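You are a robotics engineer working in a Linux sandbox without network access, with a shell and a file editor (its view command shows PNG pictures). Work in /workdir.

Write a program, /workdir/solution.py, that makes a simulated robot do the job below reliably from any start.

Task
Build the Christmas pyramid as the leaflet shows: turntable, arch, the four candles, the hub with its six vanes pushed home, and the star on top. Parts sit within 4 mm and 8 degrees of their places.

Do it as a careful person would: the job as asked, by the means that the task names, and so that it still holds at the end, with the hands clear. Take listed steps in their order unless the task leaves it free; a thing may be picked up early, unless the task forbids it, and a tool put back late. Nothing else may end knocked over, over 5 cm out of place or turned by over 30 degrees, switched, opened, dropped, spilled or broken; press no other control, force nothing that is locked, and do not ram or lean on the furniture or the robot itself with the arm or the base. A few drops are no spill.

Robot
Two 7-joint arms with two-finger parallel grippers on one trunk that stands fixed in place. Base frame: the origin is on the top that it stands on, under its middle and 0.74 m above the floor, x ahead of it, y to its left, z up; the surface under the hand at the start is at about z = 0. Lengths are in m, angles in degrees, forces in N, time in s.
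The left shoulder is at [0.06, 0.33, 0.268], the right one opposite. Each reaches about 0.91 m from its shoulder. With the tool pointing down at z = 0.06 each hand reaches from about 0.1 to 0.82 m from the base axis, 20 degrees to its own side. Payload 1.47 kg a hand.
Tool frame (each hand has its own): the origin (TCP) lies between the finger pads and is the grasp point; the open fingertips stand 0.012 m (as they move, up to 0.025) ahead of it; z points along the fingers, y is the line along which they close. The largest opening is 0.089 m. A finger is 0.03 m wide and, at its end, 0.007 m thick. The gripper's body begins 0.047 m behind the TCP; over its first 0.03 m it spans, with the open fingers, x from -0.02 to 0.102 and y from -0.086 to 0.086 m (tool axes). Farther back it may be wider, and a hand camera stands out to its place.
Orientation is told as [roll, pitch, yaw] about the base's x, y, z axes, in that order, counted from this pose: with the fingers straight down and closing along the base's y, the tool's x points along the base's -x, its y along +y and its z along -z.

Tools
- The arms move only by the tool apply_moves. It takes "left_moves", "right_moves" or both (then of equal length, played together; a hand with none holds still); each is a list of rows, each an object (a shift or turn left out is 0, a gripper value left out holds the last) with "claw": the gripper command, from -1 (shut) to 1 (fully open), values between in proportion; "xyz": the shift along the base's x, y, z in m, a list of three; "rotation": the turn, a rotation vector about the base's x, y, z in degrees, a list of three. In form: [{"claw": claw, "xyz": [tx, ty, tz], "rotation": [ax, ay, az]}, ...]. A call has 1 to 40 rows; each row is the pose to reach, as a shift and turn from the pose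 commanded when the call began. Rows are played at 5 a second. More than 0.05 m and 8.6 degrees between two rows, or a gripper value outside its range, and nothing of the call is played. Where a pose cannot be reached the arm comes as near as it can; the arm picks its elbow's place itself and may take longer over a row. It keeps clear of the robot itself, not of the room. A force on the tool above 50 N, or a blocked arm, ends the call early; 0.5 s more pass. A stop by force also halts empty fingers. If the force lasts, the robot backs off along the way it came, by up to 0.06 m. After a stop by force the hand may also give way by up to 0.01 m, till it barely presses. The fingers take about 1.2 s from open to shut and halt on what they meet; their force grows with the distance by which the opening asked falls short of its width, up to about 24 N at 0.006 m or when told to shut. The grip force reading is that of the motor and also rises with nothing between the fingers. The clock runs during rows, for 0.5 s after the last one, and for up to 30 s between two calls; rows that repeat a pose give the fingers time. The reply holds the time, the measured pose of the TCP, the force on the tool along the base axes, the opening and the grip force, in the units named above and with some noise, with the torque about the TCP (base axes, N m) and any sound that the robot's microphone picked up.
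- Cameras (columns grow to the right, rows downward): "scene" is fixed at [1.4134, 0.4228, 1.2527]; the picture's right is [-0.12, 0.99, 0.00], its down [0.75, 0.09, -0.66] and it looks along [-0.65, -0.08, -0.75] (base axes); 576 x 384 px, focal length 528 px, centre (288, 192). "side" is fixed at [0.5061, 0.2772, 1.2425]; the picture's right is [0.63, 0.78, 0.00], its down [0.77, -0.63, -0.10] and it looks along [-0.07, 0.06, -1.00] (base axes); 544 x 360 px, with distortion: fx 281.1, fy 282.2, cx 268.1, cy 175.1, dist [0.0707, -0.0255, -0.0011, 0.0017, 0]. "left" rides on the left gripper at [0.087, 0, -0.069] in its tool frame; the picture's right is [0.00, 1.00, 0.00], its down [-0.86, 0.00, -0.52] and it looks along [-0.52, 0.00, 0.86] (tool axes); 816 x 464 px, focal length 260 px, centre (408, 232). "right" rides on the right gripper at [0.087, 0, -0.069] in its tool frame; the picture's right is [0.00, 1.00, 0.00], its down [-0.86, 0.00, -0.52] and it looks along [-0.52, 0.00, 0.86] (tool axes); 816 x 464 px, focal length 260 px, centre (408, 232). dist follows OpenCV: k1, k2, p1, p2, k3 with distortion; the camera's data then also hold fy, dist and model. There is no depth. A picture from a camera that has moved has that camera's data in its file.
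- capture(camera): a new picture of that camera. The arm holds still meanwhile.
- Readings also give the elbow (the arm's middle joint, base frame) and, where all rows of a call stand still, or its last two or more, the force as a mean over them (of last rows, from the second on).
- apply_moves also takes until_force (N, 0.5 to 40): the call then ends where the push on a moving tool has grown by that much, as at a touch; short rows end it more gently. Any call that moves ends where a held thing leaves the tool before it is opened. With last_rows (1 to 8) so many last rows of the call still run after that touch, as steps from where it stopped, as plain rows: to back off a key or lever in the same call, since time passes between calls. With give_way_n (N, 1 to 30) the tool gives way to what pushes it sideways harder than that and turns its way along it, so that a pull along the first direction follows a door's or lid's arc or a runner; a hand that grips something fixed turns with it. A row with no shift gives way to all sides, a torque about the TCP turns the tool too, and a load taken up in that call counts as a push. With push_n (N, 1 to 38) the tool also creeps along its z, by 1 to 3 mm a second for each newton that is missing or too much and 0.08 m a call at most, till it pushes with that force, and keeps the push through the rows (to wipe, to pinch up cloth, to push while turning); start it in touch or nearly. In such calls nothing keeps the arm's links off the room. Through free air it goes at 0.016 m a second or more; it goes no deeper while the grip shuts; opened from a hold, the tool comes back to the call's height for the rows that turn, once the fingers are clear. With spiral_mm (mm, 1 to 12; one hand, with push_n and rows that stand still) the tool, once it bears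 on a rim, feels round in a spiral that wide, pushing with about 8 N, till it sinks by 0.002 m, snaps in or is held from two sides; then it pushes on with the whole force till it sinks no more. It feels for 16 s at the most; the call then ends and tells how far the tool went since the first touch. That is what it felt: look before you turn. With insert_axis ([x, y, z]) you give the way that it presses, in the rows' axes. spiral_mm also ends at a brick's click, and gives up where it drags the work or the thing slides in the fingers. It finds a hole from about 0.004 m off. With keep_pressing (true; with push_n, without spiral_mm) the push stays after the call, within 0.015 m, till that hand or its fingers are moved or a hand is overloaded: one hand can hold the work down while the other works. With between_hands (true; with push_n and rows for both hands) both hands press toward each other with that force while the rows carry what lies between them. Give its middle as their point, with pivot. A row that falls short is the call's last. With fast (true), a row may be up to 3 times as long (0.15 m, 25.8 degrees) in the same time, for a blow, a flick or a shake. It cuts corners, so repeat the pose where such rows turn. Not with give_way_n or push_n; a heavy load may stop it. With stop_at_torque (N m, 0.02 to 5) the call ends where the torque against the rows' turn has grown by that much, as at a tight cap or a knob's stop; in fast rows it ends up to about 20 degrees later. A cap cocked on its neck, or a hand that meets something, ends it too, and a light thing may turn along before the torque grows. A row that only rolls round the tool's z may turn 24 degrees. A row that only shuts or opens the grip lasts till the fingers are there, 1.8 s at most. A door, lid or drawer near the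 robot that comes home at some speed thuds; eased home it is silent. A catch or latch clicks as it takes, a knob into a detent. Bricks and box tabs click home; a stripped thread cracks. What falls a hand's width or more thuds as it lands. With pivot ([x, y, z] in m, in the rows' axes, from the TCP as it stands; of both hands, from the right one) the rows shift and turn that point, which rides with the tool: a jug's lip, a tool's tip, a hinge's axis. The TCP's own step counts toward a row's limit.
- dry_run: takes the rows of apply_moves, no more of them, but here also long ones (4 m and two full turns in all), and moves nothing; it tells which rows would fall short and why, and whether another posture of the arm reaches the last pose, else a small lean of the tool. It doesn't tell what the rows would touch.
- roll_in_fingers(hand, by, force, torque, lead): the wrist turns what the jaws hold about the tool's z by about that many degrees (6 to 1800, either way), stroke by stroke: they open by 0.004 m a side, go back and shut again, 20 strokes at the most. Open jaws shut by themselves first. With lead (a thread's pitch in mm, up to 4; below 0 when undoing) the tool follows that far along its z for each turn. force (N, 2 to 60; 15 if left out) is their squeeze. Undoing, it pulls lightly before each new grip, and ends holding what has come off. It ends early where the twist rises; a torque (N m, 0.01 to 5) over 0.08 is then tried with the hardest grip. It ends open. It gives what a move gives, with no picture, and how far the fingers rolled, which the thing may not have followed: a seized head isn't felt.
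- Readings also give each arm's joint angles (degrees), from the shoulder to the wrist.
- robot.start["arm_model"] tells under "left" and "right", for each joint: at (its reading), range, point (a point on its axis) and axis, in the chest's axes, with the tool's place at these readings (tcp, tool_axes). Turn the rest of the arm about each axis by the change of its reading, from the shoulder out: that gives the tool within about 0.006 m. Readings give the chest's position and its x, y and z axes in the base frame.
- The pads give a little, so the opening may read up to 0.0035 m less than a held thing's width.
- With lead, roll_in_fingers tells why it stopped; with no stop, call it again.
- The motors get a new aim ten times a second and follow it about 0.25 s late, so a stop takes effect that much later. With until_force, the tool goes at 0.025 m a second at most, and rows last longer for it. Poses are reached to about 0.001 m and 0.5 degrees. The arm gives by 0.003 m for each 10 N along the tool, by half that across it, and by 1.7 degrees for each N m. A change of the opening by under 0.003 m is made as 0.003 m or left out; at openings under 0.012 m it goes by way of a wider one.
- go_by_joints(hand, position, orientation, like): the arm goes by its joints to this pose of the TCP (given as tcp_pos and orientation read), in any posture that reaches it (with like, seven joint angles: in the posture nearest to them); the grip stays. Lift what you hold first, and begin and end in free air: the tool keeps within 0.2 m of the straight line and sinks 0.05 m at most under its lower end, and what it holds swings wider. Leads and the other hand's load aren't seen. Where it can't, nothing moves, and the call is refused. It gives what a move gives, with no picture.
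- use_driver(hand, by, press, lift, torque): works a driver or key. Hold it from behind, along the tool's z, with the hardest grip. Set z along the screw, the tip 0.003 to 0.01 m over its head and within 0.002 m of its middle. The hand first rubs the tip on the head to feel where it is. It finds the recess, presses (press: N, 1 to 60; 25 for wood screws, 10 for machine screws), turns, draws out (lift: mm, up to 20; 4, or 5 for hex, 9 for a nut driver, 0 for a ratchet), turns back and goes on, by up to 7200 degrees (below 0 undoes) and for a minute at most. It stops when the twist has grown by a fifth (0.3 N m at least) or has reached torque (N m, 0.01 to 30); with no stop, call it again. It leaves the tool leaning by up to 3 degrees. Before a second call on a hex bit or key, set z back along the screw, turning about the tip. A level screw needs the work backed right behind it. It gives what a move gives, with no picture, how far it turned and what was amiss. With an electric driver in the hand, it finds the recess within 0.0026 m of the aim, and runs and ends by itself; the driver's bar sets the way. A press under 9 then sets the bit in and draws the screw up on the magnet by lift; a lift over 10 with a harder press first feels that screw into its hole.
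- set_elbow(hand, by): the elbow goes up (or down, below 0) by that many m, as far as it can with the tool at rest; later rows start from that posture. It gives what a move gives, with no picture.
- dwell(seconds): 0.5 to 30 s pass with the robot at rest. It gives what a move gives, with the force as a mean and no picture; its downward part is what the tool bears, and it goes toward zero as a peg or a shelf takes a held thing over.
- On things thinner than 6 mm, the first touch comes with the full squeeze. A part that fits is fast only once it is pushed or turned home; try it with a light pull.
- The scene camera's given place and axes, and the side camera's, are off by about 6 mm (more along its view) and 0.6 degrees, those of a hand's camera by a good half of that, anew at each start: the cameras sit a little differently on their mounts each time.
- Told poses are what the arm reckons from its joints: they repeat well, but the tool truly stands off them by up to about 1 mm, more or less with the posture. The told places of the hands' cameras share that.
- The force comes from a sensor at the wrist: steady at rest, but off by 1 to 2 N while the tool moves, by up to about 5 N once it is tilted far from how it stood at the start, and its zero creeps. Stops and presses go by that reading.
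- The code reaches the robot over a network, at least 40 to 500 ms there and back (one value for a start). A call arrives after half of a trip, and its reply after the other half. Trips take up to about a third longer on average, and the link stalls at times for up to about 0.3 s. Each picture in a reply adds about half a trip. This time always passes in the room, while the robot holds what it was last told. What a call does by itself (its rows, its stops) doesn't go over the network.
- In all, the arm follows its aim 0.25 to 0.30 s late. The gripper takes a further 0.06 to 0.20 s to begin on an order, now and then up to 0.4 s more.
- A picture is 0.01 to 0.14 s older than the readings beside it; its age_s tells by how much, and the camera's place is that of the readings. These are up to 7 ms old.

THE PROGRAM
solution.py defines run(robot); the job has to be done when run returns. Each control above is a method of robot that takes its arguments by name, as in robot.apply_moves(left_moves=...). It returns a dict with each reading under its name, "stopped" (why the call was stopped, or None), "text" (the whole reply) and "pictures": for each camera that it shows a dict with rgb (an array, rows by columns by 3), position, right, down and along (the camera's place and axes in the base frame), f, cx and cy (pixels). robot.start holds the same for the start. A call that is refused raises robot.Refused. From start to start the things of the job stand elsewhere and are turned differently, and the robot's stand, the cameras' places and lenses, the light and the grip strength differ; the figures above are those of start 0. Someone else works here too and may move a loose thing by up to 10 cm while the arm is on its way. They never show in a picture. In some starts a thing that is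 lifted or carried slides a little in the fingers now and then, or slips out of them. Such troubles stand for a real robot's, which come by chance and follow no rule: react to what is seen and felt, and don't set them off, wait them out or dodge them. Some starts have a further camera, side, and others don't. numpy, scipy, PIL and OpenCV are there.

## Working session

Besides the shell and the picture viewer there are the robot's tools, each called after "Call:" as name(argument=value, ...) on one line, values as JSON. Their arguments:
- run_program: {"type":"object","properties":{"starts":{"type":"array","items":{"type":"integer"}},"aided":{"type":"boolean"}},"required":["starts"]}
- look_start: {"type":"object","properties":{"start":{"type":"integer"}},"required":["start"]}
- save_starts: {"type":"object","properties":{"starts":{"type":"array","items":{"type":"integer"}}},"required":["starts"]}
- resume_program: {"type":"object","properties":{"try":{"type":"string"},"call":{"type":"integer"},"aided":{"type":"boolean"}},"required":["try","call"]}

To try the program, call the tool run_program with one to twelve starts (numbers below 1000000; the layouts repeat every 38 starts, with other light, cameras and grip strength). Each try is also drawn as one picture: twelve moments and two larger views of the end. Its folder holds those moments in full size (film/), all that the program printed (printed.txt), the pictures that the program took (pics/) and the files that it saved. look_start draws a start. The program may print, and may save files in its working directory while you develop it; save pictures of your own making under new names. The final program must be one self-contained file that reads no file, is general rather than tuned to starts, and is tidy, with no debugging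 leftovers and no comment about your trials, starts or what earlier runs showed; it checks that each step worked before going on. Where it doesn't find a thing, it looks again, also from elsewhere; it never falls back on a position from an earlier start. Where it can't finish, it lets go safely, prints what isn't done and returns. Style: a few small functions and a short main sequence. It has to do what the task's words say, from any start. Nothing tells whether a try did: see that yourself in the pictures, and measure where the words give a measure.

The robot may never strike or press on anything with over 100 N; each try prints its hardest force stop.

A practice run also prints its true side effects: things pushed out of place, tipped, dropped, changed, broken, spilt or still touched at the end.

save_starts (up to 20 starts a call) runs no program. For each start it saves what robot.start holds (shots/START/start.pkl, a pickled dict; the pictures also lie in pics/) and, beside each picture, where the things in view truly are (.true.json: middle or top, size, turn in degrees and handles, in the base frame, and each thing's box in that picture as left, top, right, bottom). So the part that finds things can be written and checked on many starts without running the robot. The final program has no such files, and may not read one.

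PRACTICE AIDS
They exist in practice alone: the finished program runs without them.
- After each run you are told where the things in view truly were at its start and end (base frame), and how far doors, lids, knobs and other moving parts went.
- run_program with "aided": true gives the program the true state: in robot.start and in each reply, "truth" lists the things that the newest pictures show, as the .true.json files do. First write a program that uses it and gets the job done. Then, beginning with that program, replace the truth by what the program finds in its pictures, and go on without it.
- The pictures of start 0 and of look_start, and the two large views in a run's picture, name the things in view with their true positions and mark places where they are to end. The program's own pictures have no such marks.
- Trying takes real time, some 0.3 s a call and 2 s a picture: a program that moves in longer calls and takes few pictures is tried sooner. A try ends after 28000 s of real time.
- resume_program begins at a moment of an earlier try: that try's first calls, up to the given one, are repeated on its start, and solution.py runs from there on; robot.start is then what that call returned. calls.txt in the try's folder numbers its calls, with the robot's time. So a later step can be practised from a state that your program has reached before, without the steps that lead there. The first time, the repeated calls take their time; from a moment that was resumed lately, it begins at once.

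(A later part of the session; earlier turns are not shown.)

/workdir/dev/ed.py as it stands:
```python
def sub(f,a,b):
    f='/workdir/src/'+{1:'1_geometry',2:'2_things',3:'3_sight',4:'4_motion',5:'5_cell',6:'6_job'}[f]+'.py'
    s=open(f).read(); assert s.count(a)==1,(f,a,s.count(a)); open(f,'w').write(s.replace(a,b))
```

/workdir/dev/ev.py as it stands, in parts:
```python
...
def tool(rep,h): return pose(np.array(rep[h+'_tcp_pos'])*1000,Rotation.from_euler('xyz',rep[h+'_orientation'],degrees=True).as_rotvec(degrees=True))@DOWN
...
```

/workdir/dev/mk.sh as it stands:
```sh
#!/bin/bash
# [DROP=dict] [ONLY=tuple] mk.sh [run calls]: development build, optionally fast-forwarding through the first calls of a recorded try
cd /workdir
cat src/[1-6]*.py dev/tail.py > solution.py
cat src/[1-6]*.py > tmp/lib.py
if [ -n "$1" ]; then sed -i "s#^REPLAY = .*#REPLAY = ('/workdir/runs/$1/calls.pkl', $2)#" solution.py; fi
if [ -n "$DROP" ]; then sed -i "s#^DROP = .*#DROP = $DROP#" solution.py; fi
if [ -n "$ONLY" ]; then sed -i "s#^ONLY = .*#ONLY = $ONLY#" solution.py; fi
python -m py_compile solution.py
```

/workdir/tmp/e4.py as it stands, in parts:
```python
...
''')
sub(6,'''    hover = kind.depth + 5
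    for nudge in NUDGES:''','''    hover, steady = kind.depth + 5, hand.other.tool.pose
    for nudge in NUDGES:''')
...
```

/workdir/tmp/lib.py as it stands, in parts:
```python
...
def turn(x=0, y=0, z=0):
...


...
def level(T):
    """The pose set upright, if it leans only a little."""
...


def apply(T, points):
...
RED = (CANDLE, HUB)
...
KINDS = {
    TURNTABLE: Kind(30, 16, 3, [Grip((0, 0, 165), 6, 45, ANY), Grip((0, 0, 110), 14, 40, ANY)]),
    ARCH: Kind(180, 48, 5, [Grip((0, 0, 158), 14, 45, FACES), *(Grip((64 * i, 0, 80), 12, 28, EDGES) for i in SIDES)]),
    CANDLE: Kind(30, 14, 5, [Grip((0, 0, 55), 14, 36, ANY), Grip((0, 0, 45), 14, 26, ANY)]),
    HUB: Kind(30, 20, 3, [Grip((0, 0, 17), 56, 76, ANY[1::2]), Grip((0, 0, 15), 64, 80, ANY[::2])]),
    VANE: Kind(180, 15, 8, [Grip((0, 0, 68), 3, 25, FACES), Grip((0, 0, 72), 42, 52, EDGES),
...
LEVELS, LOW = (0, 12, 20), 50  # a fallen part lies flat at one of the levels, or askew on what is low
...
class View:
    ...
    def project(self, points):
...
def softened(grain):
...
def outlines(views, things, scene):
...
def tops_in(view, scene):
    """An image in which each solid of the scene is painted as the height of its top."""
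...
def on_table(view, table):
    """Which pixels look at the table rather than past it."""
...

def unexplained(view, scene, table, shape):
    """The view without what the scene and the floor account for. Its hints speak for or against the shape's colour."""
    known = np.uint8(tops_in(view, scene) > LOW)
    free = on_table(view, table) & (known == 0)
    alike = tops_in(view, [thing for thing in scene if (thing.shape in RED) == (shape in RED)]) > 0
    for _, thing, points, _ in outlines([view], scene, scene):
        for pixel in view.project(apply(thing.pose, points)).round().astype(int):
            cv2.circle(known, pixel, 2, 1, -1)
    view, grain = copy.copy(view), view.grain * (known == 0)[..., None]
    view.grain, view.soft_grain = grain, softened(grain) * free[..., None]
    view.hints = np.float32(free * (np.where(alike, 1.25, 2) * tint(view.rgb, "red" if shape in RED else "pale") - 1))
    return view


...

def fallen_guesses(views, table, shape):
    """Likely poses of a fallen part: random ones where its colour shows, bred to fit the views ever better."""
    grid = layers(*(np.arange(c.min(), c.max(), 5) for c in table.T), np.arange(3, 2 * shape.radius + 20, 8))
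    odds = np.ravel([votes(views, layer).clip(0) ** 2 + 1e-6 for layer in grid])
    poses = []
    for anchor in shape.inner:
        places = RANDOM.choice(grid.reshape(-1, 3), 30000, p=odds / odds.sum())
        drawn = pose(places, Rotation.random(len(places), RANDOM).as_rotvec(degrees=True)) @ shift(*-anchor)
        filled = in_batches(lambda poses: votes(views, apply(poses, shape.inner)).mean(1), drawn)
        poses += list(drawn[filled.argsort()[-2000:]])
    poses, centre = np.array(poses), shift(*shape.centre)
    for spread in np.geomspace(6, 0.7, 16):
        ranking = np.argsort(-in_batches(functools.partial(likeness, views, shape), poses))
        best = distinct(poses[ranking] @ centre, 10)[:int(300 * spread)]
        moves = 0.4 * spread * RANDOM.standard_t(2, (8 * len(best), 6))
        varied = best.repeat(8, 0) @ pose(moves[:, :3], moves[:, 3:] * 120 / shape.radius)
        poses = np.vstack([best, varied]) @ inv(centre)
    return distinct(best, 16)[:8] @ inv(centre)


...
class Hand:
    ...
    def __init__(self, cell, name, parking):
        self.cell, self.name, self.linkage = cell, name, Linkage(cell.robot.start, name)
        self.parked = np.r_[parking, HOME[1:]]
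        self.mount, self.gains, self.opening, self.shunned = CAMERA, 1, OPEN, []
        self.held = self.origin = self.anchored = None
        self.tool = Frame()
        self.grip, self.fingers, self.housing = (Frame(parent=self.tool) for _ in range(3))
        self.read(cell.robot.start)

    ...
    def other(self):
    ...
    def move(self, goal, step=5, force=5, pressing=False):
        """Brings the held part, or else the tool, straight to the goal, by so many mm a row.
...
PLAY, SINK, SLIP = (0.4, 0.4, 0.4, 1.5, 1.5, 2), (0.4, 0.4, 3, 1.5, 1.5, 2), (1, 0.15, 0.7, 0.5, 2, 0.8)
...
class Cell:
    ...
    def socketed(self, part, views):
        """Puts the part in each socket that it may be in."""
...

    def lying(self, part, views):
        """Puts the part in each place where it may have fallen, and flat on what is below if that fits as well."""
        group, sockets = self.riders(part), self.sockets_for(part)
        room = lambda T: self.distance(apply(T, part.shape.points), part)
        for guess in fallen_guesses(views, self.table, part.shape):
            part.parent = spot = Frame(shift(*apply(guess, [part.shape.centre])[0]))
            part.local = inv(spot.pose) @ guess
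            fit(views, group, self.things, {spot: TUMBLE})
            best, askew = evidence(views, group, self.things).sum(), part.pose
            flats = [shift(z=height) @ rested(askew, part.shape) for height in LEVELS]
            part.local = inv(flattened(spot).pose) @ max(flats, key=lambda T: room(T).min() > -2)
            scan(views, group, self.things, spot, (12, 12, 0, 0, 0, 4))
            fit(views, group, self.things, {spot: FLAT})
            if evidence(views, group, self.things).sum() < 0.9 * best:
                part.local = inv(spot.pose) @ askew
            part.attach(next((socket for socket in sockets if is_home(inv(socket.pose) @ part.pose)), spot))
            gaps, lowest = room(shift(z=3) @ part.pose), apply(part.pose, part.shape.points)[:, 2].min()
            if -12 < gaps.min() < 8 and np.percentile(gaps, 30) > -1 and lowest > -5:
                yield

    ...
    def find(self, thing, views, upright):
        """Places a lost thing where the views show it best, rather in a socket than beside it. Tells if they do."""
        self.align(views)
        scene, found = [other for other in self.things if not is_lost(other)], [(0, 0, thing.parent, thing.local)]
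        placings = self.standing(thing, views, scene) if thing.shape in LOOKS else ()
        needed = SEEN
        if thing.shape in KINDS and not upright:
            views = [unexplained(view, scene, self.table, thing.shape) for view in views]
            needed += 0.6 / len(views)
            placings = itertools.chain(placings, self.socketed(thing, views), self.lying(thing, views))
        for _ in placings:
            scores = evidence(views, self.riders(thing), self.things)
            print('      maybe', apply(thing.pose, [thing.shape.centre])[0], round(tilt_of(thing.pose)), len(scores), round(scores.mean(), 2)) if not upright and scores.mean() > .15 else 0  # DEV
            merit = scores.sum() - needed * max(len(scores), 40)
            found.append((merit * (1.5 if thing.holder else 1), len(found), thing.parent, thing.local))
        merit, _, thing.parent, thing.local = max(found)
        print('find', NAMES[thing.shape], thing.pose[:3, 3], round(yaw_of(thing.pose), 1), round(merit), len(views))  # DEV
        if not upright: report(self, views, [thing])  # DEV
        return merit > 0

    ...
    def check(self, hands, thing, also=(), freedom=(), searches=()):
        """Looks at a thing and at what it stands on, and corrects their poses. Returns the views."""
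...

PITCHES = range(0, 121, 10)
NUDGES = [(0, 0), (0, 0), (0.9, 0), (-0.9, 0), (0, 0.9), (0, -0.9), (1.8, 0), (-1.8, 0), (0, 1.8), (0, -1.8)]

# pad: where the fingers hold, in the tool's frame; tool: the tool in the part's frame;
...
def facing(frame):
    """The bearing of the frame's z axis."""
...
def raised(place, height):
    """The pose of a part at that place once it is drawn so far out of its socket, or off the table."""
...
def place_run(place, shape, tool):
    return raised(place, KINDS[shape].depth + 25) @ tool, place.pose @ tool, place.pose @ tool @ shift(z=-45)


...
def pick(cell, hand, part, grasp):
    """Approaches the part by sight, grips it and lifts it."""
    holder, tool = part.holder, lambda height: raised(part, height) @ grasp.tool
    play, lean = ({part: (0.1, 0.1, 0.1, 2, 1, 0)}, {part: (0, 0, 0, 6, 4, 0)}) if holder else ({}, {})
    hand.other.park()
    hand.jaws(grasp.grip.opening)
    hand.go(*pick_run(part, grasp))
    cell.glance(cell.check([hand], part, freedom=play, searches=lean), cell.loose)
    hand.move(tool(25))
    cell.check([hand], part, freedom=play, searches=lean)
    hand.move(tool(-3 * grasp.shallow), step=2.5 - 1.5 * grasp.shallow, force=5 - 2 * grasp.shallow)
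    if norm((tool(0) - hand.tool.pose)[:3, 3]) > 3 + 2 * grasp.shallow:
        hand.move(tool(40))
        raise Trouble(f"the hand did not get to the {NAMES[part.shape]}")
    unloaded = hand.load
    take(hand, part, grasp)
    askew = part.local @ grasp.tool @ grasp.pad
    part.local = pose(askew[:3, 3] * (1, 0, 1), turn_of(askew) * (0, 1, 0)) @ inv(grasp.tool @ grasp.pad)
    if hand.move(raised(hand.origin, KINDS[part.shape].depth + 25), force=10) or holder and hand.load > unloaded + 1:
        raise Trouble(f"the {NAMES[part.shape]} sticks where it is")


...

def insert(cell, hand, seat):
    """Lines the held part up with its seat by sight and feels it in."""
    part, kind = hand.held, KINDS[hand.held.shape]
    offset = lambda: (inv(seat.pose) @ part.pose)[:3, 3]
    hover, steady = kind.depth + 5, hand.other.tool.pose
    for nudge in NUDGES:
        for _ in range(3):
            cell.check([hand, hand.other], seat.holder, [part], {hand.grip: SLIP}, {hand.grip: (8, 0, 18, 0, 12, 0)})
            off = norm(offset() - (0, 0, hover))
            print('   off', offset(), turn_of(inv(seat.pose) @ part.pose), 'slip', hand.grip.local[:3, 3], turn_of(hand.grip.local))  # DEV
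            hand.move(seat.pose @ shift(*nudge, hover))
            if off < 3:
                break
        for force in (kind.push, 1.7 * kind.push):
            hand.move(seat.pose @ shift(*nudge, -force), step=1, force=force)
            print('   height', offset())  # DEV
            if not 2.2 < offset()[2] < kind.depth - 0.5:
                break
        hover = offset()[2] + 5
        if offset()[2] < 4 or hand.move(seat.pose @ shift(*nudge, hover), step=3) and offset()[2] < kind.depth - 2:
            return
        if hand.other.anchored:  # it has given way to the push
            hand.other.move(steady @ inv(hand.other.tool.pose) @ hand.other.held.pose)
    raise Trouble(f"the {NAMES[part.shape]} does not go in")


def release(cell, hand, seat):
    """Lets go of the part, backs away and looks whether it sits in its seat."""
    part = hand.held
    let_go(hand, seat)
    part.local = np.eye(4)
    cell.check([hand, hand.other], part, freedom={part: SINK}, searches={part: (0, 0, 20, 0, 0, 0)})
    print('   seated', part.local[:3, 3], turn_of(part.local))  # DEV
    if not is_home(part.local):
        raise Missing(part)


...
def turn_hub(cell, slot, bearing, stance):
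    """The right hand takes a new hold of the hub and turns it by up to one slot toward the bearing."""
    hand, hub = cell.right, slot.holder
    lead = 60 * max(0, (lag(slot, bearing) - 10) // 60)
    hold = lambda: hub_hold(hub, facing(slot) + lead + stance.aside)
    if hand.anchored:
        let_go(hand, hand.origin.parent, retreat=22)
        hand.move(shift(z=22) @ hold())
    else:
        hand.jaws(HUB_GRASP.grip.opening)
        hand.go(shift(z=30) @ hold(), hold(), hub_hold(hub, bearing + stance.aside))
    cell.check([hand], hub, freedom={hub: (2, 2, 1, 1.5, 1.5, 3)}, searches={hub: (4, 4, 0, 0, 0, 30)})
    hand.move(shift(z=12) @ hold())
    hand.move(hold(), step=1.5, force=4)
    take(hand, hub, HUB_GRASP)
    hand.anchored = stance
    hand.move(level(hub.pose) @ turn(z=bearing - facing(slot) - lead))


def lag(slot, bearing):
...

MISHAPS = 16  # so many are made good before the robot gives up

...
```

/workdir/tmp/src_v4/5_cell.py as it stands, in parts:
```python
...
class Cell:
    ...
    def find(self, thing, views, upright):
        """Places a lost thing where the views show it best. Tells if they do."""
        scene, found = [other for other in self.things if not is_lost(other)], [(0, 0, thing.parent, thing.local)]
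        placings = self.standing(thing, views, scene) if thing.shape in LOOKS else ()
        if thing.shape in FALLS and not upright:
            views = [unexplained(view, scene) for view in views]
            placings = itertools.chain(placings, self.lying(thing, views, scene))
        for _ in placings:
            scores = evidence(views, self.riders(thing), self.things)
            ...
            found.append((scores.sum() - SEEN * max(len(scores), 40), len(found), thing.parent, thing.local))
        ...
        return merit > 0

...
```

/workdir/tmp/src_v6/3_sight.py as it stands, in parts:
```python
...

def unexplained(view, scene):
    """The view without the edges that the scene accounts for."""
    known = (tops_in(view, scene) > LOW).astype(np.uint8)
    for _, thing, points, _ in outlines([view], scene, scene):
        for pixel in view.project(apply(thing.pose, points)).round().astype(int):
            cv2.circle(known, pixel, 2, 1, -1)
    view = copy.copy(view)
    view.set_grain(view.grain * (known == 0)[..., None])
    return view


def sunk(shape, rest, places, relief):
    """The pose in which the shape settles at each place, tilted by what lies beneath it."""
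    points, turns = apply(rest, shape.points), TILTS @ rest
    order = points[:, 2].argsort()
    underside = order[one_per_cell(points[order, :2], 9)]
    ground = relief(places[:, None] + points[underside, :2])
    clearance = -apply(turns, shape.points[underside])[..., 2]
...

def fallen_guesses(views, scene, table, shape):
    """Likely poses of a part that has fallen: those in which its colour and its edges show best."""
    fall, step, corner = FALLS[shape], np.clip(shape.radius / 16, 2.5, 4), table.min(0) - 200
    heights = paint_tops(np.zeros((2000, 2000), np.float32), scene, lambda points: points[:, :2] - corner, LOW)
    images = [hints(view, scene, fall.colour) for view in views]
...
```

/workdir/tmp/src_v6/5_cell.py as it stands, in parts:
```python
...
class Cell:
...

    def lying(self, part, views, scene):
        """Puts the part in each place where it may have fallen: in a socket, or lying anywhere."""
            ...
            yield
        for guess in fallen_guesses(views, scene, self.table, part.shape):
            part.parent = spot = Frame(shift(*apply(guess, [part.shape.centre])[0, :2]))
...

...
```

```bash
cd /workdir; N=$(grep -n "===== star" runs/039_start399/log.txt | head -1 | cut -d: -f1); sed -n "$N,$((N+18))p" runs/039_start399/log.txt | cut -c1-230; for d in runs/03[789]_*; do grep -B1 -H "slipped out" $d/log.txt | grep -v "^--" | grep -v Trying | cut -c1-170; done
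```

```text
===== star
choose star left 49 pitch 0 grip 0 pad [ 0. 10.] 10
   [445 2134s/4.7] go_by_j right t=858.6 [ 369.4 -385.1  390.1] [0.2, 0.1, -130.6] F [-0.8, 0.3, 0.0] w 76.6 [ -9 -30  -1 118   0  92 -59] 
   [446 2136s/2.5] apply_m left t=859.8 [433.3 356.7 254.5] [50.5, 41.1, 122.6] F [0.2, 0.2, -0.1] w 30.0  
   [447 2139s/2.9] go_by_j left t=861.6 [358.7 231.8 390.3] [0.1, -0.2, 90.9] F [0.1, -0.2, -0.2] w 30.0 [ 18 -30   0 118   0  92 -71] 
   [448 2142s/3.3] go_by_j left t=864.1 [ 288.7 -116.4  114.5] [-0.2, -0.1, 81.8] F [0.3, 0.2, 0.0] w 30.0 [ 61  14   2 119  -1  47 -35] 
   [449 2144s/1.5] capture left
   see star 0.67 [ 290.  -113.9    0.1] y83.2 t0.1 e[ 0.   0.1 -0.4]
   [450 2148s/4.1] apply_m left t=867.4 [ 289.  -114.8   79.4] [0.4, 0.0, 82.8] F [0.3, -0.1, -0.2] w 30.0  
   [451 2150s/1.5] capture left
   see star 0.68 [ 289.9 -113.6    0.1] y82.6 t0.1 e[-0.1  0.4 -0.4]
   [452 2154s/4.4] apply_m left t=870.6 [ 289.  -114.1   53.1] [0.3, 0.0, 82.8] F [0.1, 0.2, -0.1] w 30.0  
   [453 2157s/2.8] apply_m left t=872.0 [ 289.  -114.1   53. ] [0.4, 0.0, 82.8] F [0.0, 0.1, 0.0] w 4.0  
   [454 2162s/5.4] apply_m left t=874.4 [ 290.1 -113.8   90.5] [0.4, 0.0, 82.8] F [0.1, 0.0, -0.5] w 4.0  
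   [455 2165s/2.6] go_by_j left t=876.2 [426.3  60.9 261.5] [-0.8, 1.6, 119.1] F [12.4, 3.8, 9.4] w 0.0 [ 42  -5  -6 118  -1  66 -24] heard: thud | stopped (left hand): the held thing left the tool; the commanded pose is now the m
Trying again, as the star slipped out of the fingers.
   [456 2168s/3.0] go_by_j left t=879.0 [367.7  51.1 320. ] [0.0, 0.2, 8.6] F [0.3, 0.3, 0.0] w 0.0 [  44  -12   -1  115    0   78 -129] 
   [457 2170s/1.8] apply_m left t=881.0 [368.   51.3 319.9] [0.0, 0.2, 8.7] F [0.2, 0.2, 0.0] w 88.8  
   [458 2171s/1.4] capture left
runs/037_start1002/log.txt-   [212 846s/3.1] apply_m left t=411.2 [728.3 429.1 167.3] [-0.5, 0.2, -134.0] F [-0.6, 0.2, 0.1] w 0.0  
runs/037_start1002/log.txt-   [262 1084s/2.8] apply_m left t=543.9 [701.4 373.2 128.8] [0.1, -2.1, -145.7] F [-0.5, 0.2, 0.1] w 0.0  
runs/037_start1002/log.txt-   [323 1346s/3.3] apply_m left t=668.6 [650.6 337.5 130.4] [-0.1, -1.1, -145.4] F [-0.5, 0.5, -0.1] w 0.0  
runs/037_start1002/log.txt-   [382 1645s/3.4] apply_m left t=821.1 [635.3 475.3 287. ] [1.8, 10.4, -90.0] F [-0.4, 0.2, 0.1] w 0.0  
runs/037_start1002/log.txt-   [602 2863s/4.4] apply_m left t=1340.6 [656.1 402.   76.1] [15.3, -10.4, -156.5] F [-0.3, 0.3, -0.1] w 0.0  
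runs/037_start1003/log.txt-   [34 205s/1.7] apply_m left t=86.1 [-31.9 153.3 310.8] [-10.1, -4.3, -42.3] F [0.0, -0.1, -0.2] w 0.0  
runs/037_start1003/log.txt-   [83 421s/1.7] apply_m left t=196.1 [175.3 102.3 253. ] [0.1, 0.0, 52.9] F [0.0, -0.1, -0.3] w 0.0  
runs/037_start1003/log.txt-   [132 603s/1.7] apply_m left t=299.5 [592.6 509.3 344. ] [-0.3, -1.0, -123.4] F [0.0, -0.2, -0.7] w 0.0  
runs/037_start1003/log.txt-   [177 779s/1.8] apply_m left t=395.9 [520.7 429.3 227.5] [0.1, -0.9, -83.5] F [0.4, 0.0, -0.5] w 0.0  
runs/037_start1003/log.txt-   [273 1116s/1.7] apply_m left t=596.7 [409.9  48.5 180.3] [0.2, 0.4, -97.0] F [0.2, -0.3, -0.4] w 0.0  
runs/037_start1003/log.txt-   [317 1271s/1.7] apply_m left t=688.4 [346.  -43.1 166.2] [-0.1, -0.5, 44.6] F [0.4, -0.5, -0.7] w 0.0  
runs/037_start1006/log.txt-   [32 203s/5.8] go_by_j left t=86.3 [164.  210.2 256.6] [-4.0, -10.6, 71.1] F [-0.5, 0.1, -1.1] w 0.0 [104 -72 -21 155 -27 105 -15] stopped (l
runs/037_start1006/log.txt-   [84 391s/1.7] apply_m left t=191.5 [257.3  49.1 303.7] [-5.5, 7.3, 38.0] F [-0.5, -0.2, 0.2] w 0.0  
runs/037_start1006/log.txt-   [142 633s/1.6] apply_m left t=324.8 [522.2 374.5 160.1] [-0.1, 0.0, -121.3] F [-0.5, 0.0, 0.3] w 0.0  
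runs/037_start1006/log.txt-   [186 789s/1.3] apply_m left t=415.2 [541.8 455.7 114.7] [-0.1, 0.0, -101.1] F [0.0, -0.3, -0.2] w 0.0  
runs/037_start1006/log.txt-   [283 1079s/1.7] apply_m left t=597.2 [442.3  43.4 115.9] [-0.3, 0.0, -101.6] F [-0.1, -0.4, -0.1] w 0.0  
runs/037_start1006/log.txt-   [328 1217s/1.6] apply_m left t=684.5 [378.1 -10.5 139.3] [-0.2, 0.0, 172.5] F [0.4, -0.4, -0.6] w 0.0  
runs/037_start1009/log.txt-   [32 190s/1.8] apply_m right t=77.0 [268.1  95.5 347.6] [-0.1, 0.0, -138.1] F [0.1, 0.2, -0.1] w 0.0  
runs/037_start1009/log.txt-   [85 440s/2.9] apply_m left t=196.3 [204.8 178.9 342.6] [3.8, -17.9, 45.7] F [0.2, 0.1, 0.3] w 0.0  
runs/037_start1009/log.txt-   [151 692s/1.8] apply_m left t=343.4 [486.4 535.1 154.9] [-0.1, -0.1, -80.6] F [0.2, 0.0, -0.2] w 0.0  | 
runs/037_start1009/log.txt-   [187 875s/1.7] apply_m left t=447.9 [464.7 493.2 114.6] [0.0, 0.0, -80.6] F [-0.1, -0.3, 0.0] w 0.0  | 
runs/037_start1009/log.txt-   [347 1499s/2.4] apply_m right t=806.5 [340.1  53.2 230.8] [0.1, 0.1, 134.3] F [-0.6, 0.1, 0.0] w 0.0  | 
runs/037_start1009/log.txt-   [392 1678s/1.7] apply_m left t=891.9 [268.8 -56.5 115.4] [-0.1, -0.1, 124.1] F [0.3, 0.1, -0.1] w 0.0  | 
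runs/037_start1011/log.txt-   [213 831s/3.2] apply_m left t=412.4 [611.2 214.1 173.2] [-0.1, 0.1, -144.0] F [0.5, 0.2, -0.8] w 0.0  
runs/037_start1011/log.txt-   [252 986s/2.6] apply_m left t=501.1 [665.1 459.3 481.7] [23.5, -2.0, -100.0] F [-0.5, -0.1, -0.8] w 0.0  
runs/037_start1011/log.txt-   [292 1152s/2.8] apply_m left t=601.9 [706.6 284.6 128.8] [0.2, -0.1, -143.8] F [0.4, 0.3, -0.4] w 0.0  
runs/037_start1011/log.txt-   [359 1436s/3.0] apply_m left t=768.8 [580.  253.2 128.6] [-0.1, 0.1, -144.0] F [0.3, 0.2, -0.3] w 0.0  
runs/037_start1012/log.txt-   [33 199s/1.7] apply_m left t=80.8 [117.3 172.3 218.8] [0.2, 0.2, 80.3] F [-0.2, 0.3, 0.1] w 0.0  
runs/037_start1012/log.txt-   [132 596s/1.5] apply_m right t=279.7 [234.5 108.4 252.3] [-0.1, 0.2, -137.2] F [0.5, -0.4, -0.2] w 0.0  
runs/037_start1012/log.txt-   [188 802s/1.4] apply_m left t=399.2 [471.4 372.  114.3] [0.0, -0.8, -83.4] F [-0.1, 0.6, -0.2] w 0.0  
runs/037_start1012/log.txt-   [252 977s/1.5] apply_m left t=505.0 [500.5 359.2 160.9] [0.2, -0.9, -109.2] F [-0.1, 0.7, 0.0] w 0.0  
runs/037_start1012/log.txt-   [371 1402s/2.4] apply_m left t=763.5 [387.1 -17.5 112.7] [-0.1, 0.5, 128.6] F [-0.2, 0.8, 0.8] w 0.0  
runs/037_start1012/log.txt-   [418 1574s/1.5] apply_m left t=852.3 [152.5  53.5 134.4] [2.9, -2.5, -53.3] F [0.2, 1.3, 0.4] w 0.0  
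runs/037_start1013/log.txt-   [31 178s/1.2] apply_m right t=70.3 [229.1  84.7 244.1] [-0.4, -0.4, -127.9] F [0.0, 0.1, -0.2] w 0.0  
runs/037_start1013/log.txt-   [76 342s/2.1] apply_m right t=155.9 [209.3 157.5 298.5] [-0.9, -0.6, -129.4] F [0.0, 0.4, -0.2] w 0.0  
runs/037_start1013/log.txt-   [177 754s/1.4] apply_m left t=413.9 [611.8 429.1 114.7] [-0.1, -1.3, 164.9] F [-0.3, -0.5, -0.3] w 0.0  
runs/037_start1013/log.txt-   [228 931s/1.2] apply_m left t=517.5 [569.3 419.9 114.8] [0.1, -0.1, -164.9] F [-0.5, -0.3, -0.5] w 0.0  
runs/037_start1013/log.txt-   [335 1247s/2.2] apply_m right t=713.9 [376.8  10.4 146.1] [0.3, 0.3, 5.4] F [0.7, 0.7, -0.6] w 0.0  
runs/037_start1013/log.txt-   [379 1416s/1.4] apply_m left t=798.2 [ 279.5 -120.    90.1] [0.0, 0.2, -117.9] F [-0.9, -0.5, 0.1] w 0.0  
runs/037_start1016/log.txt-   [28 193s/3.7] go_by_j left t=74.7 [318.1 510.6 540.4] [-0.1, 0.1, 135.1] F [0.0, 0.1, 0.0] w 88.9 [-31 -16  -2  80  -1 117 -79] 
runs/037_start1016/log.txt-   [212 883s/2.8] apply_m left t=420.7 [548.7 629.3 329.9] [1.3, -0.8, -128.9] F [0.2, -0.1, -0.2] w 0.0  
runs/037_start1016/log.txt-   [260 1117s/2.8] apply_m left t=547.8 [626.6 355.7 129.6] [0.1, 0.1, -157.3] F [0.1, 0.0, -0.4] w 0.0  
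runs/037_start1016/log.txt-   [321 1403s/3.0] apply_m left t=671.9 [522.6 382.3 142.5] [-11.2, -16.2, -120.3] F [-0.7, 0.2, -0.7] w 0.0  
runs/037_start1016/log.txt-   [380 1684s/3.2] apply_m left t=812.2 [701.4 332.8 129.3] [0.0, -0.2, -157.4] F [-0.1, 0.3, 0.0] w 0.0  
runs/038_start384/log.txt-   [52 391s/3.0] apply_m right t=122.2 [155.5  81.7 209.9] [0.0, 0.1, -140.0] F [0.0, -0.3, 0.0] w 0.0  stopped in row 7 (right hand): the held 
runs/038_start406/log.txt-   [334 1482s/7.4] go_by_j left t=655.4 [680.7 341.9 140.9] [0.2, 9.6, 48.7] F [0.4, 0.7, 1.2] w 0.0 [ -22   43   28   73  -12   74 -127] stoppe
runs/039_start394/log.txt-   [213 913s/11.7] go_by_j left t=406.0 [311.1 519.  390.6] [-0.2, 0.1, 5.5] F [-0.3, 0.9, -0.6] w 0.0 [-38 -30   1 118   0  92 148] heard: thud
runs/039_start399/log.txt-   [213 905s/5.1] go_by_j left t=393.6 [689.7 322.2 198.7] [-0.1, -1.1, -121.4] F [0.1, 0.1, -0.1] w 0.0 [-16  36  24  74 -14  73  67] 
runs/039_start399/log.txt-   [455 2165s/2.6] go_by_j left t=876.2 [426.3  60.9 261.5] [-0.8, 1.6, 119.1] F [12.4, 3.8, 9.4] w 0.0 [ 42  -5  -6 118  -1  66 -24] heard: thu
```

```bash
cd /workdir; cat > tmp/e1.py <<'E'
import sys; sys.path.insert(0,'dev')
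from ed import sub
# 1: the steadying hand goes back after every push
sub(6,'''def insert(cell, hand, seat):''','''def straighten(hand):
    """A hand that holds the hub gives way to a push. This takes it back to where it stood."""
    if hand.anchored:
        hand.move(hand.stood @ inv(hand.tool.pose) @ hand.held.pose)


def insert(cell, hand, seat):''')
sub(6,"    hover, steady = kind.depth + 5, hand.other.tool.pose\n","    hover = kind.depth + 5\n")
sub(6,'''        if hand.other.anchored:  # it has given way to the push
            hand.other.move(steady @ inv(hand.other.tool.pose) @ hand.other.held.pose)
''','''        straighten(hand.other)
''')
sub(6,'''    part.local = np.eye(4)
    cell.check([hand, hand.other], part, freedom={part: SINK}''','''    part.local = np.eye(4)
    straighten(hand.other)
    cell.check([hand, hand.other], part, freedom={part: SINK}''')
sub(6,'''    hand.move(level(hub.pose) @ turn(z=bearing - facing(slot) - lead))
''','''    hand.move(level(hub.pose) @ turn(z=bearing - facing(slot) - lead))
    hand.stood = hand.tool.pose
''')
sub(4,"self.held = self.origin = self.anchored = None","self.held = self.origin = self.anchored = self.stood = None")
sub(6,"searches={hub: (4, 4, 0, 0, 0, 30)}","searches={hub: (6, 6, 0, 0, 0, 30)}")
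# 2: longer slides in the fingers
sub(6,"{hand.grip: (8, 0, 18, 0, 12, 0)}","{hand.grip: (8, 0, 30, 0, 12, 0)}")
sub(6,"PITCHES = range(0, 121, 10)\n","PITCHES = range(0, 121, 10)\nCLEAR = 34  # a part is held so far off its socket, as it may have slid in the fingers\n")
sub(6,"raised(place, KINDS[shape].depth + 25)","raised(place, KINDS[shape].depth + CLEAR)")
sub(6,'''    if hand.move(raised(hand.origin, KINDS[part.shape].depth + 25), force=10) or holder and hand.load > unloaded + 1:
''','''    blocked = hand.move(raised(hand.origin, KINDS[part.shape].depth + CLEAR), force=10)
    if blocked or holder and hand.load > unloaded + 1:
''')
# 3
sub(3,'''def unexplained(view, scene, table, shape):
    """The view without what the scene and the floor account for. Its hints speak for or against the shape's colour."""
    known = np.uint8(tops_in(view, scene) > LOW)
    free = on_table(view, table) & (known == 0)
    alike = tops_in(view, [thing for thing in scene if (thing.shape in RED) == (shape in RED)]) > 0
    for _, thing, points, _ in outlines([view], scene, scene):
        for pixel in view.project(apply(thing.pose, points)).round().astype(int):
            cv2.circle(known, pixel, 2, 1, -1)
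    view, grain = copy.copy(view), view.grain * (known == 0)[..., None]
    view.grain, view.soft_grain = grain, softened(grain) * free[..., None]
    view.hints''','''def unexplained(view, scene):
    """The view without the edges that the scene accounts for."""
    kept = np.ones(view.size[::-1], np.uint8)
    for _, thing, points, _ in outlines([view], scene, scene):
        for pixel in view.project(apply(thing.pose, points)).round().astype(int):
            cv2.circle(kept, pixel, 2, 0, -1)
    view, grain = copy.copy(view), view.grain * kept[..., None]
    view.grain, view.soft_grain = grain, softened(grain)
    return view


def hinted(view, scene, table, shape):
    """The view of only where a part may have fallen. Its hints speak for or against the shape's colour."""
    view, free = copy.copy(view), on_table(view, table) & (tops_in(view, scene) <= LOW)
    alike = tops_in(view, [thing for thing in scene if (thing.shape in RED) == (shape in RED)]) > 0
    view.soft_grain = view.soft_grain * free[..., None]
    view.hints''')
sub(5,"views = [unexplained(view, scene, self.table, thing.shape) for view in views]","views = [unexplained(view, scene) for view in views]")
sub(5,"self.socketed(thing, views), self.lying(thing, views))","self.socketed(thing, views), self.lying(thing, views, scene))")
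sub(5,"def lying(self, part, views):","def lying(self, part, views, scene):")
sub(5,"for guess in fallen_guesses(views, self.table, part.shape):","for guess in fallen_guesses(views, scene, self.table, part.shape):")
sub(3,'''def fallen_guesses(views, table, shape):
    """Likely poses of a fallen part: random ones where its colour shows, bred to fit the views ever better."""
''','''def fallen_guesses(views, scene, table, shape):
    """Likely poses of a fallen part: random ones where its colour shows, bred to fit the views ever better."""
    views = [hinted(view, scene, table, shape) for view in views]
''')
sub(6,"MISHAPS = 16","MISHAPS = 24")
E
python tmp/e1.py; cp tmp/lib.py tmp/lib_v9.py; dev/mk.sh; ls cases | wc -l; ls tmp/*.txt tmp/*.out 2>/dev/null | tail; export OMP_NUM_THREADS=1; ls cases/* > tmp/all.txt; (sed -n '1~2p' tmp/all.txt | xargs python dev/finds.py > tmp/finds_new_a.txt 2>&1 &) ; (sed -n '2~2p' tmp/all.txt | xargs python dev/finds.py > tmp/finds_new_b.txt 2>&1 &); sleep 400; wc -l tmp/finds_new_*
```

```text
86
tmp/all.txt
tmp/avail.txt
tmp/c1.txt
tmp/c2.txt
tmp/f0.txt
tmp/f1.txt
tmp/f2.txt
tmp/m1.txt
tmp/o1.txt
tmp/o2.txt
  30 tmp/finds_new_a.txt
  34 tmp/finds_new_b.txt
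  64 total
```

```bash
cd /workdir; sleep 130; sort tmp/finds_new_a.txt tmp/finds_new_b.txt | cut -c1-170
```

```text
029_start233_09_vane [337. 501.   2.] 180 4:11s err [ 0.7  0.1 -0.5] tilt 90 low -0.0  support 0.90 
029_start233_10_vane [444. 362.   8.] 28 4:10s err [0.6 0.3 0.1] tilt 85 low 0.3  support 0.86 
029_start233_11_vane [411. 296.  22.] 0 4:10s err [ 1.3  0.2 -0.5] tilt 90 low 20.0  support 0.91 
029_start233_12_vane [555. 299.  55.] 84 4:10s err [ 1.  -1.1  0.1] tilt 6 low 12.1 socket support 0.63 
029_start234_09_vane [440. 458.  43.] 87 4:10s err [ 0.2 -0.6 -0.7] tilt 178 low -0.8  support 0.79 
029_start235_09_vane [490. 489.   2.] 0 4:10s err [-1.8  0.  -0.5] tilt 90 low -0.0  support 0.91 
029_start235_10_vane [525. 362.   2.] 0 4:10s err [-0.6  0.3 -0.5] tilt 90 low -0.0  support 0.90 
029_start235_11_vane [385. 234.  37.] 26 4:9s err [-0.6 -0.2 -1.1] tilt 103 low 20.1  support 0.86 
029_start235_12_vane [382. 222.  22.] 0 4:10s err [ 0.1 -0.6 -0.5] tilt 90 low 20.0  support 0.90 
030_start236_08_star [392.  64.  26.] 0 9:9s err [-0.1 -0.3 -0.4] tilt 0 low 0.1  support 0.56 
030_start236_09_turntable [127. -24.  47.] 89 4:16s err [ 1.6 -1.2  1.9] tilt 88 low 0.9  support 0.73 
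030_start237_09_turntable [148. 219.  26.] 104 4:15s err [0.4 0.1 0.3] tilt 105 low -0.0  support 0.64 
030_start238_09_turntable [ 67. 213.  26.] 104 4:15s err [ 0.3 -0.5  0.3] tilt 105 low -0.0  support 0.59 
030_start239_09_turntable [487. 164.  98.] 0 4:14s err [ 0.3 -0.3 -0. ] tilt 0 low -0.0  support 0.67 
030_start239_10_arch [194.  16.  14.] 94 4:11s err [-1.   0.5 -0.8] tilt 94 low -0.5  support 0.84 
030_start239_11_candle [690. 464.   7.] 90 4:9s 8:17s 12:26s err [ 1.  -3.3 -0.1] tilt 90 low 0.0  support 0.87 
036_start1000_09_vane [503. 592.   2.] 180 4:10s err [ 0.9  1.4 -0.5] tilt 90 low -0.0  support 0.91 
036_start1000_10_vane [641. 554.   2.] 180 4:9s err [ 0.9  0.3 -0.5] tilt 90 low 0.0  support 0.91 
036_start1000_11_vane [580. 656.   2.] 180 4:10s err [ 0.2  1.1 -0.5] tilt 90 low 0.0  support 0.90 
036_start1000_12_vane [705. 368.  55.] 88 4:10s err [1.2 0.5 2.4] tilt 3 low 14.3 socket support 0.69 
036_start1000_13_vane [672. 530.   2.] 180 4:9s err [ 1.6  0.9 -0.5] tilt 90 low -0.0  support 0.90 
036_start1000_14_vane [683. 524.   2.] 180 4:10s err [ 1.1  1.7 -0.5] tilt 90 low -0.0  support 0.91 
036_start1001_09_vane [652. 259.   9.] 171 4:10s err [ 1.  -1.8  0.2] tilt 100 low 0.4  support 0.91 
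036_start1001_10_vane [581. 642.   2.] 180 4:10s err [ 2.4 -0.2 -0.5] tilt 90 low 0.0  support 0.90 
036_start1001_11_vane [627. 193.   2.] 180 4:10s err [-0.1 -1.5 -0.5] tilt 90 low 0.0  support 0.91 
036_start1001_12_vane [620. 760.   2.] 180 4:9s err [ 3.   0.9 -0.5] tilt 90 low 0.0  support 0.88 
036_start1001_13_vane [683. 451.   9.] 170 4:10s err [ 2.1 -0.8 -1. ] tilt 82 low 0.1  support 0.83 
036_start1001_14_vane [739. 520.   2.] 180 4:9s err [ 3.8 -0.3 -0.5] tilt 90 low -0.0  support 0.87 
036_start1001_15_vane [563. 312.  55.] 92 4:10s err [ 1.  -0.6  0.3] tilt 2 low 12.3 socket support 0.68 
036_start1002_09_vane [678. 295.  55.] 90 4:8s err [ 1.3 -0.1  0. ] tilt 0 low 12.0 socket support 0.69 
036_start1002_10_vane [714. 373.  54.] 75 4:10s 8:17s 12:24s 16:32s NOT FOUND
036_start1003_09_turntable [100. 138.  98.] 0 4:12s err [-0.  -0.6  0. ] tilt 0 low 0.0  support 0.67 
036_start1003_10_arch [162. 113.  93.] 12 4:9s err [0.4 0.2 1.1] tilt 12 low 12.4  support 0.78 
036_start1004_09_vane [389. 416.   2.] 0 4:8s err [ 0.6 -0.4 -0.5] tilt 90 low -0.0  support 0.92 
036_start1004_10_vane [583. 317.  55.] 88 4:8s err [ 0.6 -0.7  0.3] tilt 3 low 12.2 socket support 0.64 
036_start1004_11_vane [551. 256.  58.] 91 4:8s err [0.4 0.  0.2] tilt 14 low 15.0  support 0.63 
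036_start1004_12_vane [732. 420.   2.] 180 4:9s err [ 0.3 -0.8 -0.5] tilt 90 low -0.0  support 0.90 
036_start1004_13_vane [500. 609.   2.] 180 4:8s err [-0.  -1.7 -0.5] tilt 90 low 0.0  support 0.90 
036_start1006_09_turntable [317. 147.  26.] 104 4:16s err [ 0.2 -0.4  0.4] tilt 105 low -0.0  support 0.69 
036_start1006_10_arch [172.  68.  94.] 0 4:9s err [-0.1  0.5  0.7] tilt 0 low 12.6 socket support 0.69 
036_start1006_11_candle [530. 313.  37.] 0 4:9s err [ 0.4 -0.4  0.2] tilt 0 low -0.0  support 0.79 
036_start1008_09_turntable [128. 181.  98.] 0 4:12s err [ 1.2 -0.4 -0. ] tilt 0 low -0.0  support 0.69 
036_start1008_10_arch [204.  88.  94.] 0 4:11s err [0.3 0.1 1. ] tilt 0 low 12.9 socket support 0.69 
036_start1008_11_candle [465. 451.  37.] 0 4:8s err [-0.8 -0.5  0.3] tilt 0 low 0.0  support 0.88 
036_start1009_09_turntable [221. 109. 110.] 0 4:16s err [ 0.6 -0.6 -0. ] tilt 0 low 12.0  support 0.67 
036_start1009_10_arch [274. 203.  79.] 116 4:10s err [ 0.6 -1.   1. ] tilt 116 low 6.4  support 0.79 
036_start1010_09_turntable [ 96. 101.  98.] 0 4:14s err [ 0.5 -0.5 -0. ] tilt 0 low -0.0  support 0.69 
036_start1010_10_arch [  39. -151.    7.] 90 4:10s err [ 1.6  0.2 -0. ] tilt 90 low -0.0  support 0.89 
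036_start1010_11_candle [397. 438.   7.] 90 4:9s err [-1.2  0.6 -0.1] tilt 90 low -0.0  support 0.89 
036_start1010_12_candle [483. 414.  49.] 0 4:9s 8:17s err [0.2 0.3 0.6] tilt 0 low 12.3 socket support 0.80 
036_start1010_13_candle [583. 216.   7.] 90 4:9s err [-0.4 -0.2 -0.1] tilt 90 low -0.0  support 0.89 
036_start1010_14_hub [442.  89.  19.] 0 4:11s err [-0.2 -0.2  0. ] tilt 0 low 0.0  support 0.85 
036_start1010_15_star [ 273. -169.   26.] 0 4:11s err [ 1.2 -0.1 -0.5] tilt 0 low 0.0  support 0.51 
037_start1002_09_vane [727. 395.  20.] 148 4:10s err [0.8 0.4 0.7] tilt 82 low 10.9  support 0.70 
037_start1002_10_vane [727. 395.  20.] 149 4:9s err [-31.3 -26.1  35.2] tilt 7 low 11.7  support 0.63 
037_start1002_11_vane [725. 394.  19.] 150 4:9s err [1.  0.6 1.4] tilt 83 low 10.6  support 0.75 
037_start1002_12_vane [711. 415.  16.] 156 4:9s err [-0.   0.6  1.5] tilt 73 low 2.4  support 0.83 
037_start1002_13_vane [648. 339.  55.] 86 4:9s err [ 34.4 170.4 -53.5] tilt 90 low 0.0  support 0.92 
037_start1002_14_vane [700. 426.  15.] 159 4:9s err [-57.  -37.1  -3.3] tilt 80 low -3.5  support 0.68 
037_start1002_15_vanerack [699. 362.  13.] 0 4:2s err [-0.   0.3 -1.2] tilt 0 low -0.2  support 0.63 
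037_start1002_16_vane [700. 428.  15.] 160 4:9s err [-1.6  0.3 -1.2] tilt 73 low -1.2  support 0.84 
037_start1002_17_vane [699. 428.  15.] 160 4:9s err [-0.7  0.8  0.2] tilt 74 low 0.8  support 0.84 
037_start1002_18_vane [699. 429.  14.] 160 4:10s err [-0.4  0.5  1.1] tilt 73 low 0.4  support 0.82 
037_start1011_09_vane [584. 197.  28.] 91 4:9s err [ 0.1 -0.3 -0.5] tilt 105 low -0.7  support 0.80 
037_start1011_10_vane [742. 495.   2.] 180 4:10s err [-0.4 -0.6 -0.5] tilt 90 low 0.0  support 0.90 
037_start1011_11_vane [705. 288.  55.] 84 4:9s err [ 37.2 205.9 -53.5] tilt 90 low 0.0  support 0.90 
037_start1011_12_vane [705. 288.  55.] 84 4:10s err [-44.9 278.9 -53.5] tilt 90 low 0.0  support 0.90 
037_start1011_13_vane [580. 255.  55.] 88 4:9s err [-0.6  0.1 -0.2] tilt 2 low 11.8 socket support 0.66 
037_start1011_14_vane [580. 256.  55.] 88 4:10s err [208.  152.1 -40.5] tilt 78 low -0.0  support 0.76 
037_start1013_09_turntable [228.  78. 110.] 3 4:14s err [-0.1  3.   0. ] tilt 0 low 12.0  support 0.55 
037_start1013_10_arch [354. 397.   9.] 91 4:11s err [ 0.4 -0.1 -1.9] tilt 90 low 0.1  support 0.83 
037_start1013_11_arch [358. 396.   9.] 91 4:10s err [-1.3 -0.7 -1.9] tilt 90 low 0.1  support 0.90 
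037_start1013_12_candle [611. 430.  49.] 0 4:10s 8:18s err [-1.2 -0.5  2.6] tilt 1 low 14.3 socket support 0.80 
037_start1016_09_turntable [400. 236. 120.] 0 4:15s err [0.1 0.  0.1] tilt 0 low 22.1 socket support 0.72 
037_start1016_10_vane [538. 640.  37.] 58 4:10s 8:18s NOT FOUND
037_start1016_11_vane [538. 640.  37.] 58 4:10s err [  88.1 -284.7   17.6] tilt 1 low 11.5 socket support 0.68 
037_start1016_12_vane [538. 640.  37.] 58 4:11s err [ -23.2 -287.1  -30.2] tilt 86 low 1.2  support 0.86 
037_start1016_13_vane [538. 640.  37.] 58 4:10s err [ -24.8 -288.8  -35.4] tilt 90 low 0.1  support 0.89 
037_start1016_14_vane [538. 640.  37.] 58 4:10s err [ 164.1 -310.3   18.5] tilt 2 low 12.4 socket support 0.72 
037_start1016_15_vane [538. 640.  37.] 58 4:10s err [ -36.9 -277.2  -35.5] tilt 90 low 0.0  support 0.93 
037_start1016_17_vane [538. 640.  37.] 58 4:10s err [123.  -23.7 -35.5] tilt 90 low 0.0  support 0.90 
038_start384_10_hub [411. -12.  19.] 0 4:12s err [-0.4 -0.4  0. ] tilt 0 low 0.0  support 0.82 
038_start406_09_vane [686. 330.  55.] 96 4:10s err [ 1.  -1.5  1.2] tilt 6 low 13.1 socket support 0.68 
```

```bash
cd /workdir; sleep 20; ls -lt tmp/*.txt | head -12; pgrep -f finds.py; for k in 1010_12 1002_10_ 1002_14 1013_12 1016_10 0_start239_11; do grep -h "$k" tmp/{c1,c2,f0,f1,f2,o1,o2,m1}.txt | cut -c1-150; echo; done
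```

```text
-rw-r--r-- 1 agent agent 4250 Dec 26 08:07 tmp/finds_new_a.txt
-rw-r--r-- 1 agent agent 4394 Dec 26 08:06 tmp/finds_new_b.txt
-rw-r--r-- 1 agent agent 2802 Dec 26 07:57 tmp/all.txt
-rw-r--r-- 1 agent agent 7454 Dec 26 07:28 tmp/avail.txt
-rw-r--r-- 1 agent agent  546 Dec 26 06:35 tmp/m1.txt
-rw-r--r-- 1 agent agent 4151 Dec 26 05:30 tmp/f1.txt
-rw-r--r-- 1 agent agent 4218 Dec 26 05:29 tmp/f2.txt
-rw-r--r-- 1 agent agent    0 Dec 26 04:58 tmp/c2.txt
-rw-r--r-- 1 agent agent    0 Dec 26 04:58 tmp/c1.txt
-rw-r--r-- 1 agent agent 1153 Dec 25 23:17 tmp/o2.txt
-rw-r--r-- 1 agent agent 1155 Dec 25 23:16 tmp/o1.txt
-rw-r--r-- 1 agent agent 2083 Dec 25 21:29 tmp/f0.txt
19798
19803
036_start1010_12_candle [483. 414.  49.] 0 4:11s 8:22s err [ 0.1  0.3 -0.4] tilt 0 low 11.4 socket support 0.81 

036_start1002_10_vane [714. 373.  54.] 75 4:11s 8:20s 12:30s 16:40s NOT FOUND
037_start1002_10_vane [727. 395.  20.] 149 4:11s err [-31.2 -26.   35.1] tilt 7 low 11.6  support 0.64 

037_start1002_14_vane [700. 426.  15.] 159 4:11s err [-47.6 -35.4 -11.6] tilt 96 low -20.7  support 0.70 

037_start1013_12_candle [611. 430.  49.] 0 4:10s 8:19s err [-1.2 -0.5  2.6] tilt 1 low 14.3 socket support 0.80 

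037_start1016_10_vane [538. 640.  37.] 58 4:9s 8:18s NOT FOUND

030_start239_11_candle [690. 464.   7.] 90 4:13s 8:21s 12:31s err [ 1.  -3.2 -0.1] tilt 90 low 0.0  support 0.86 
```

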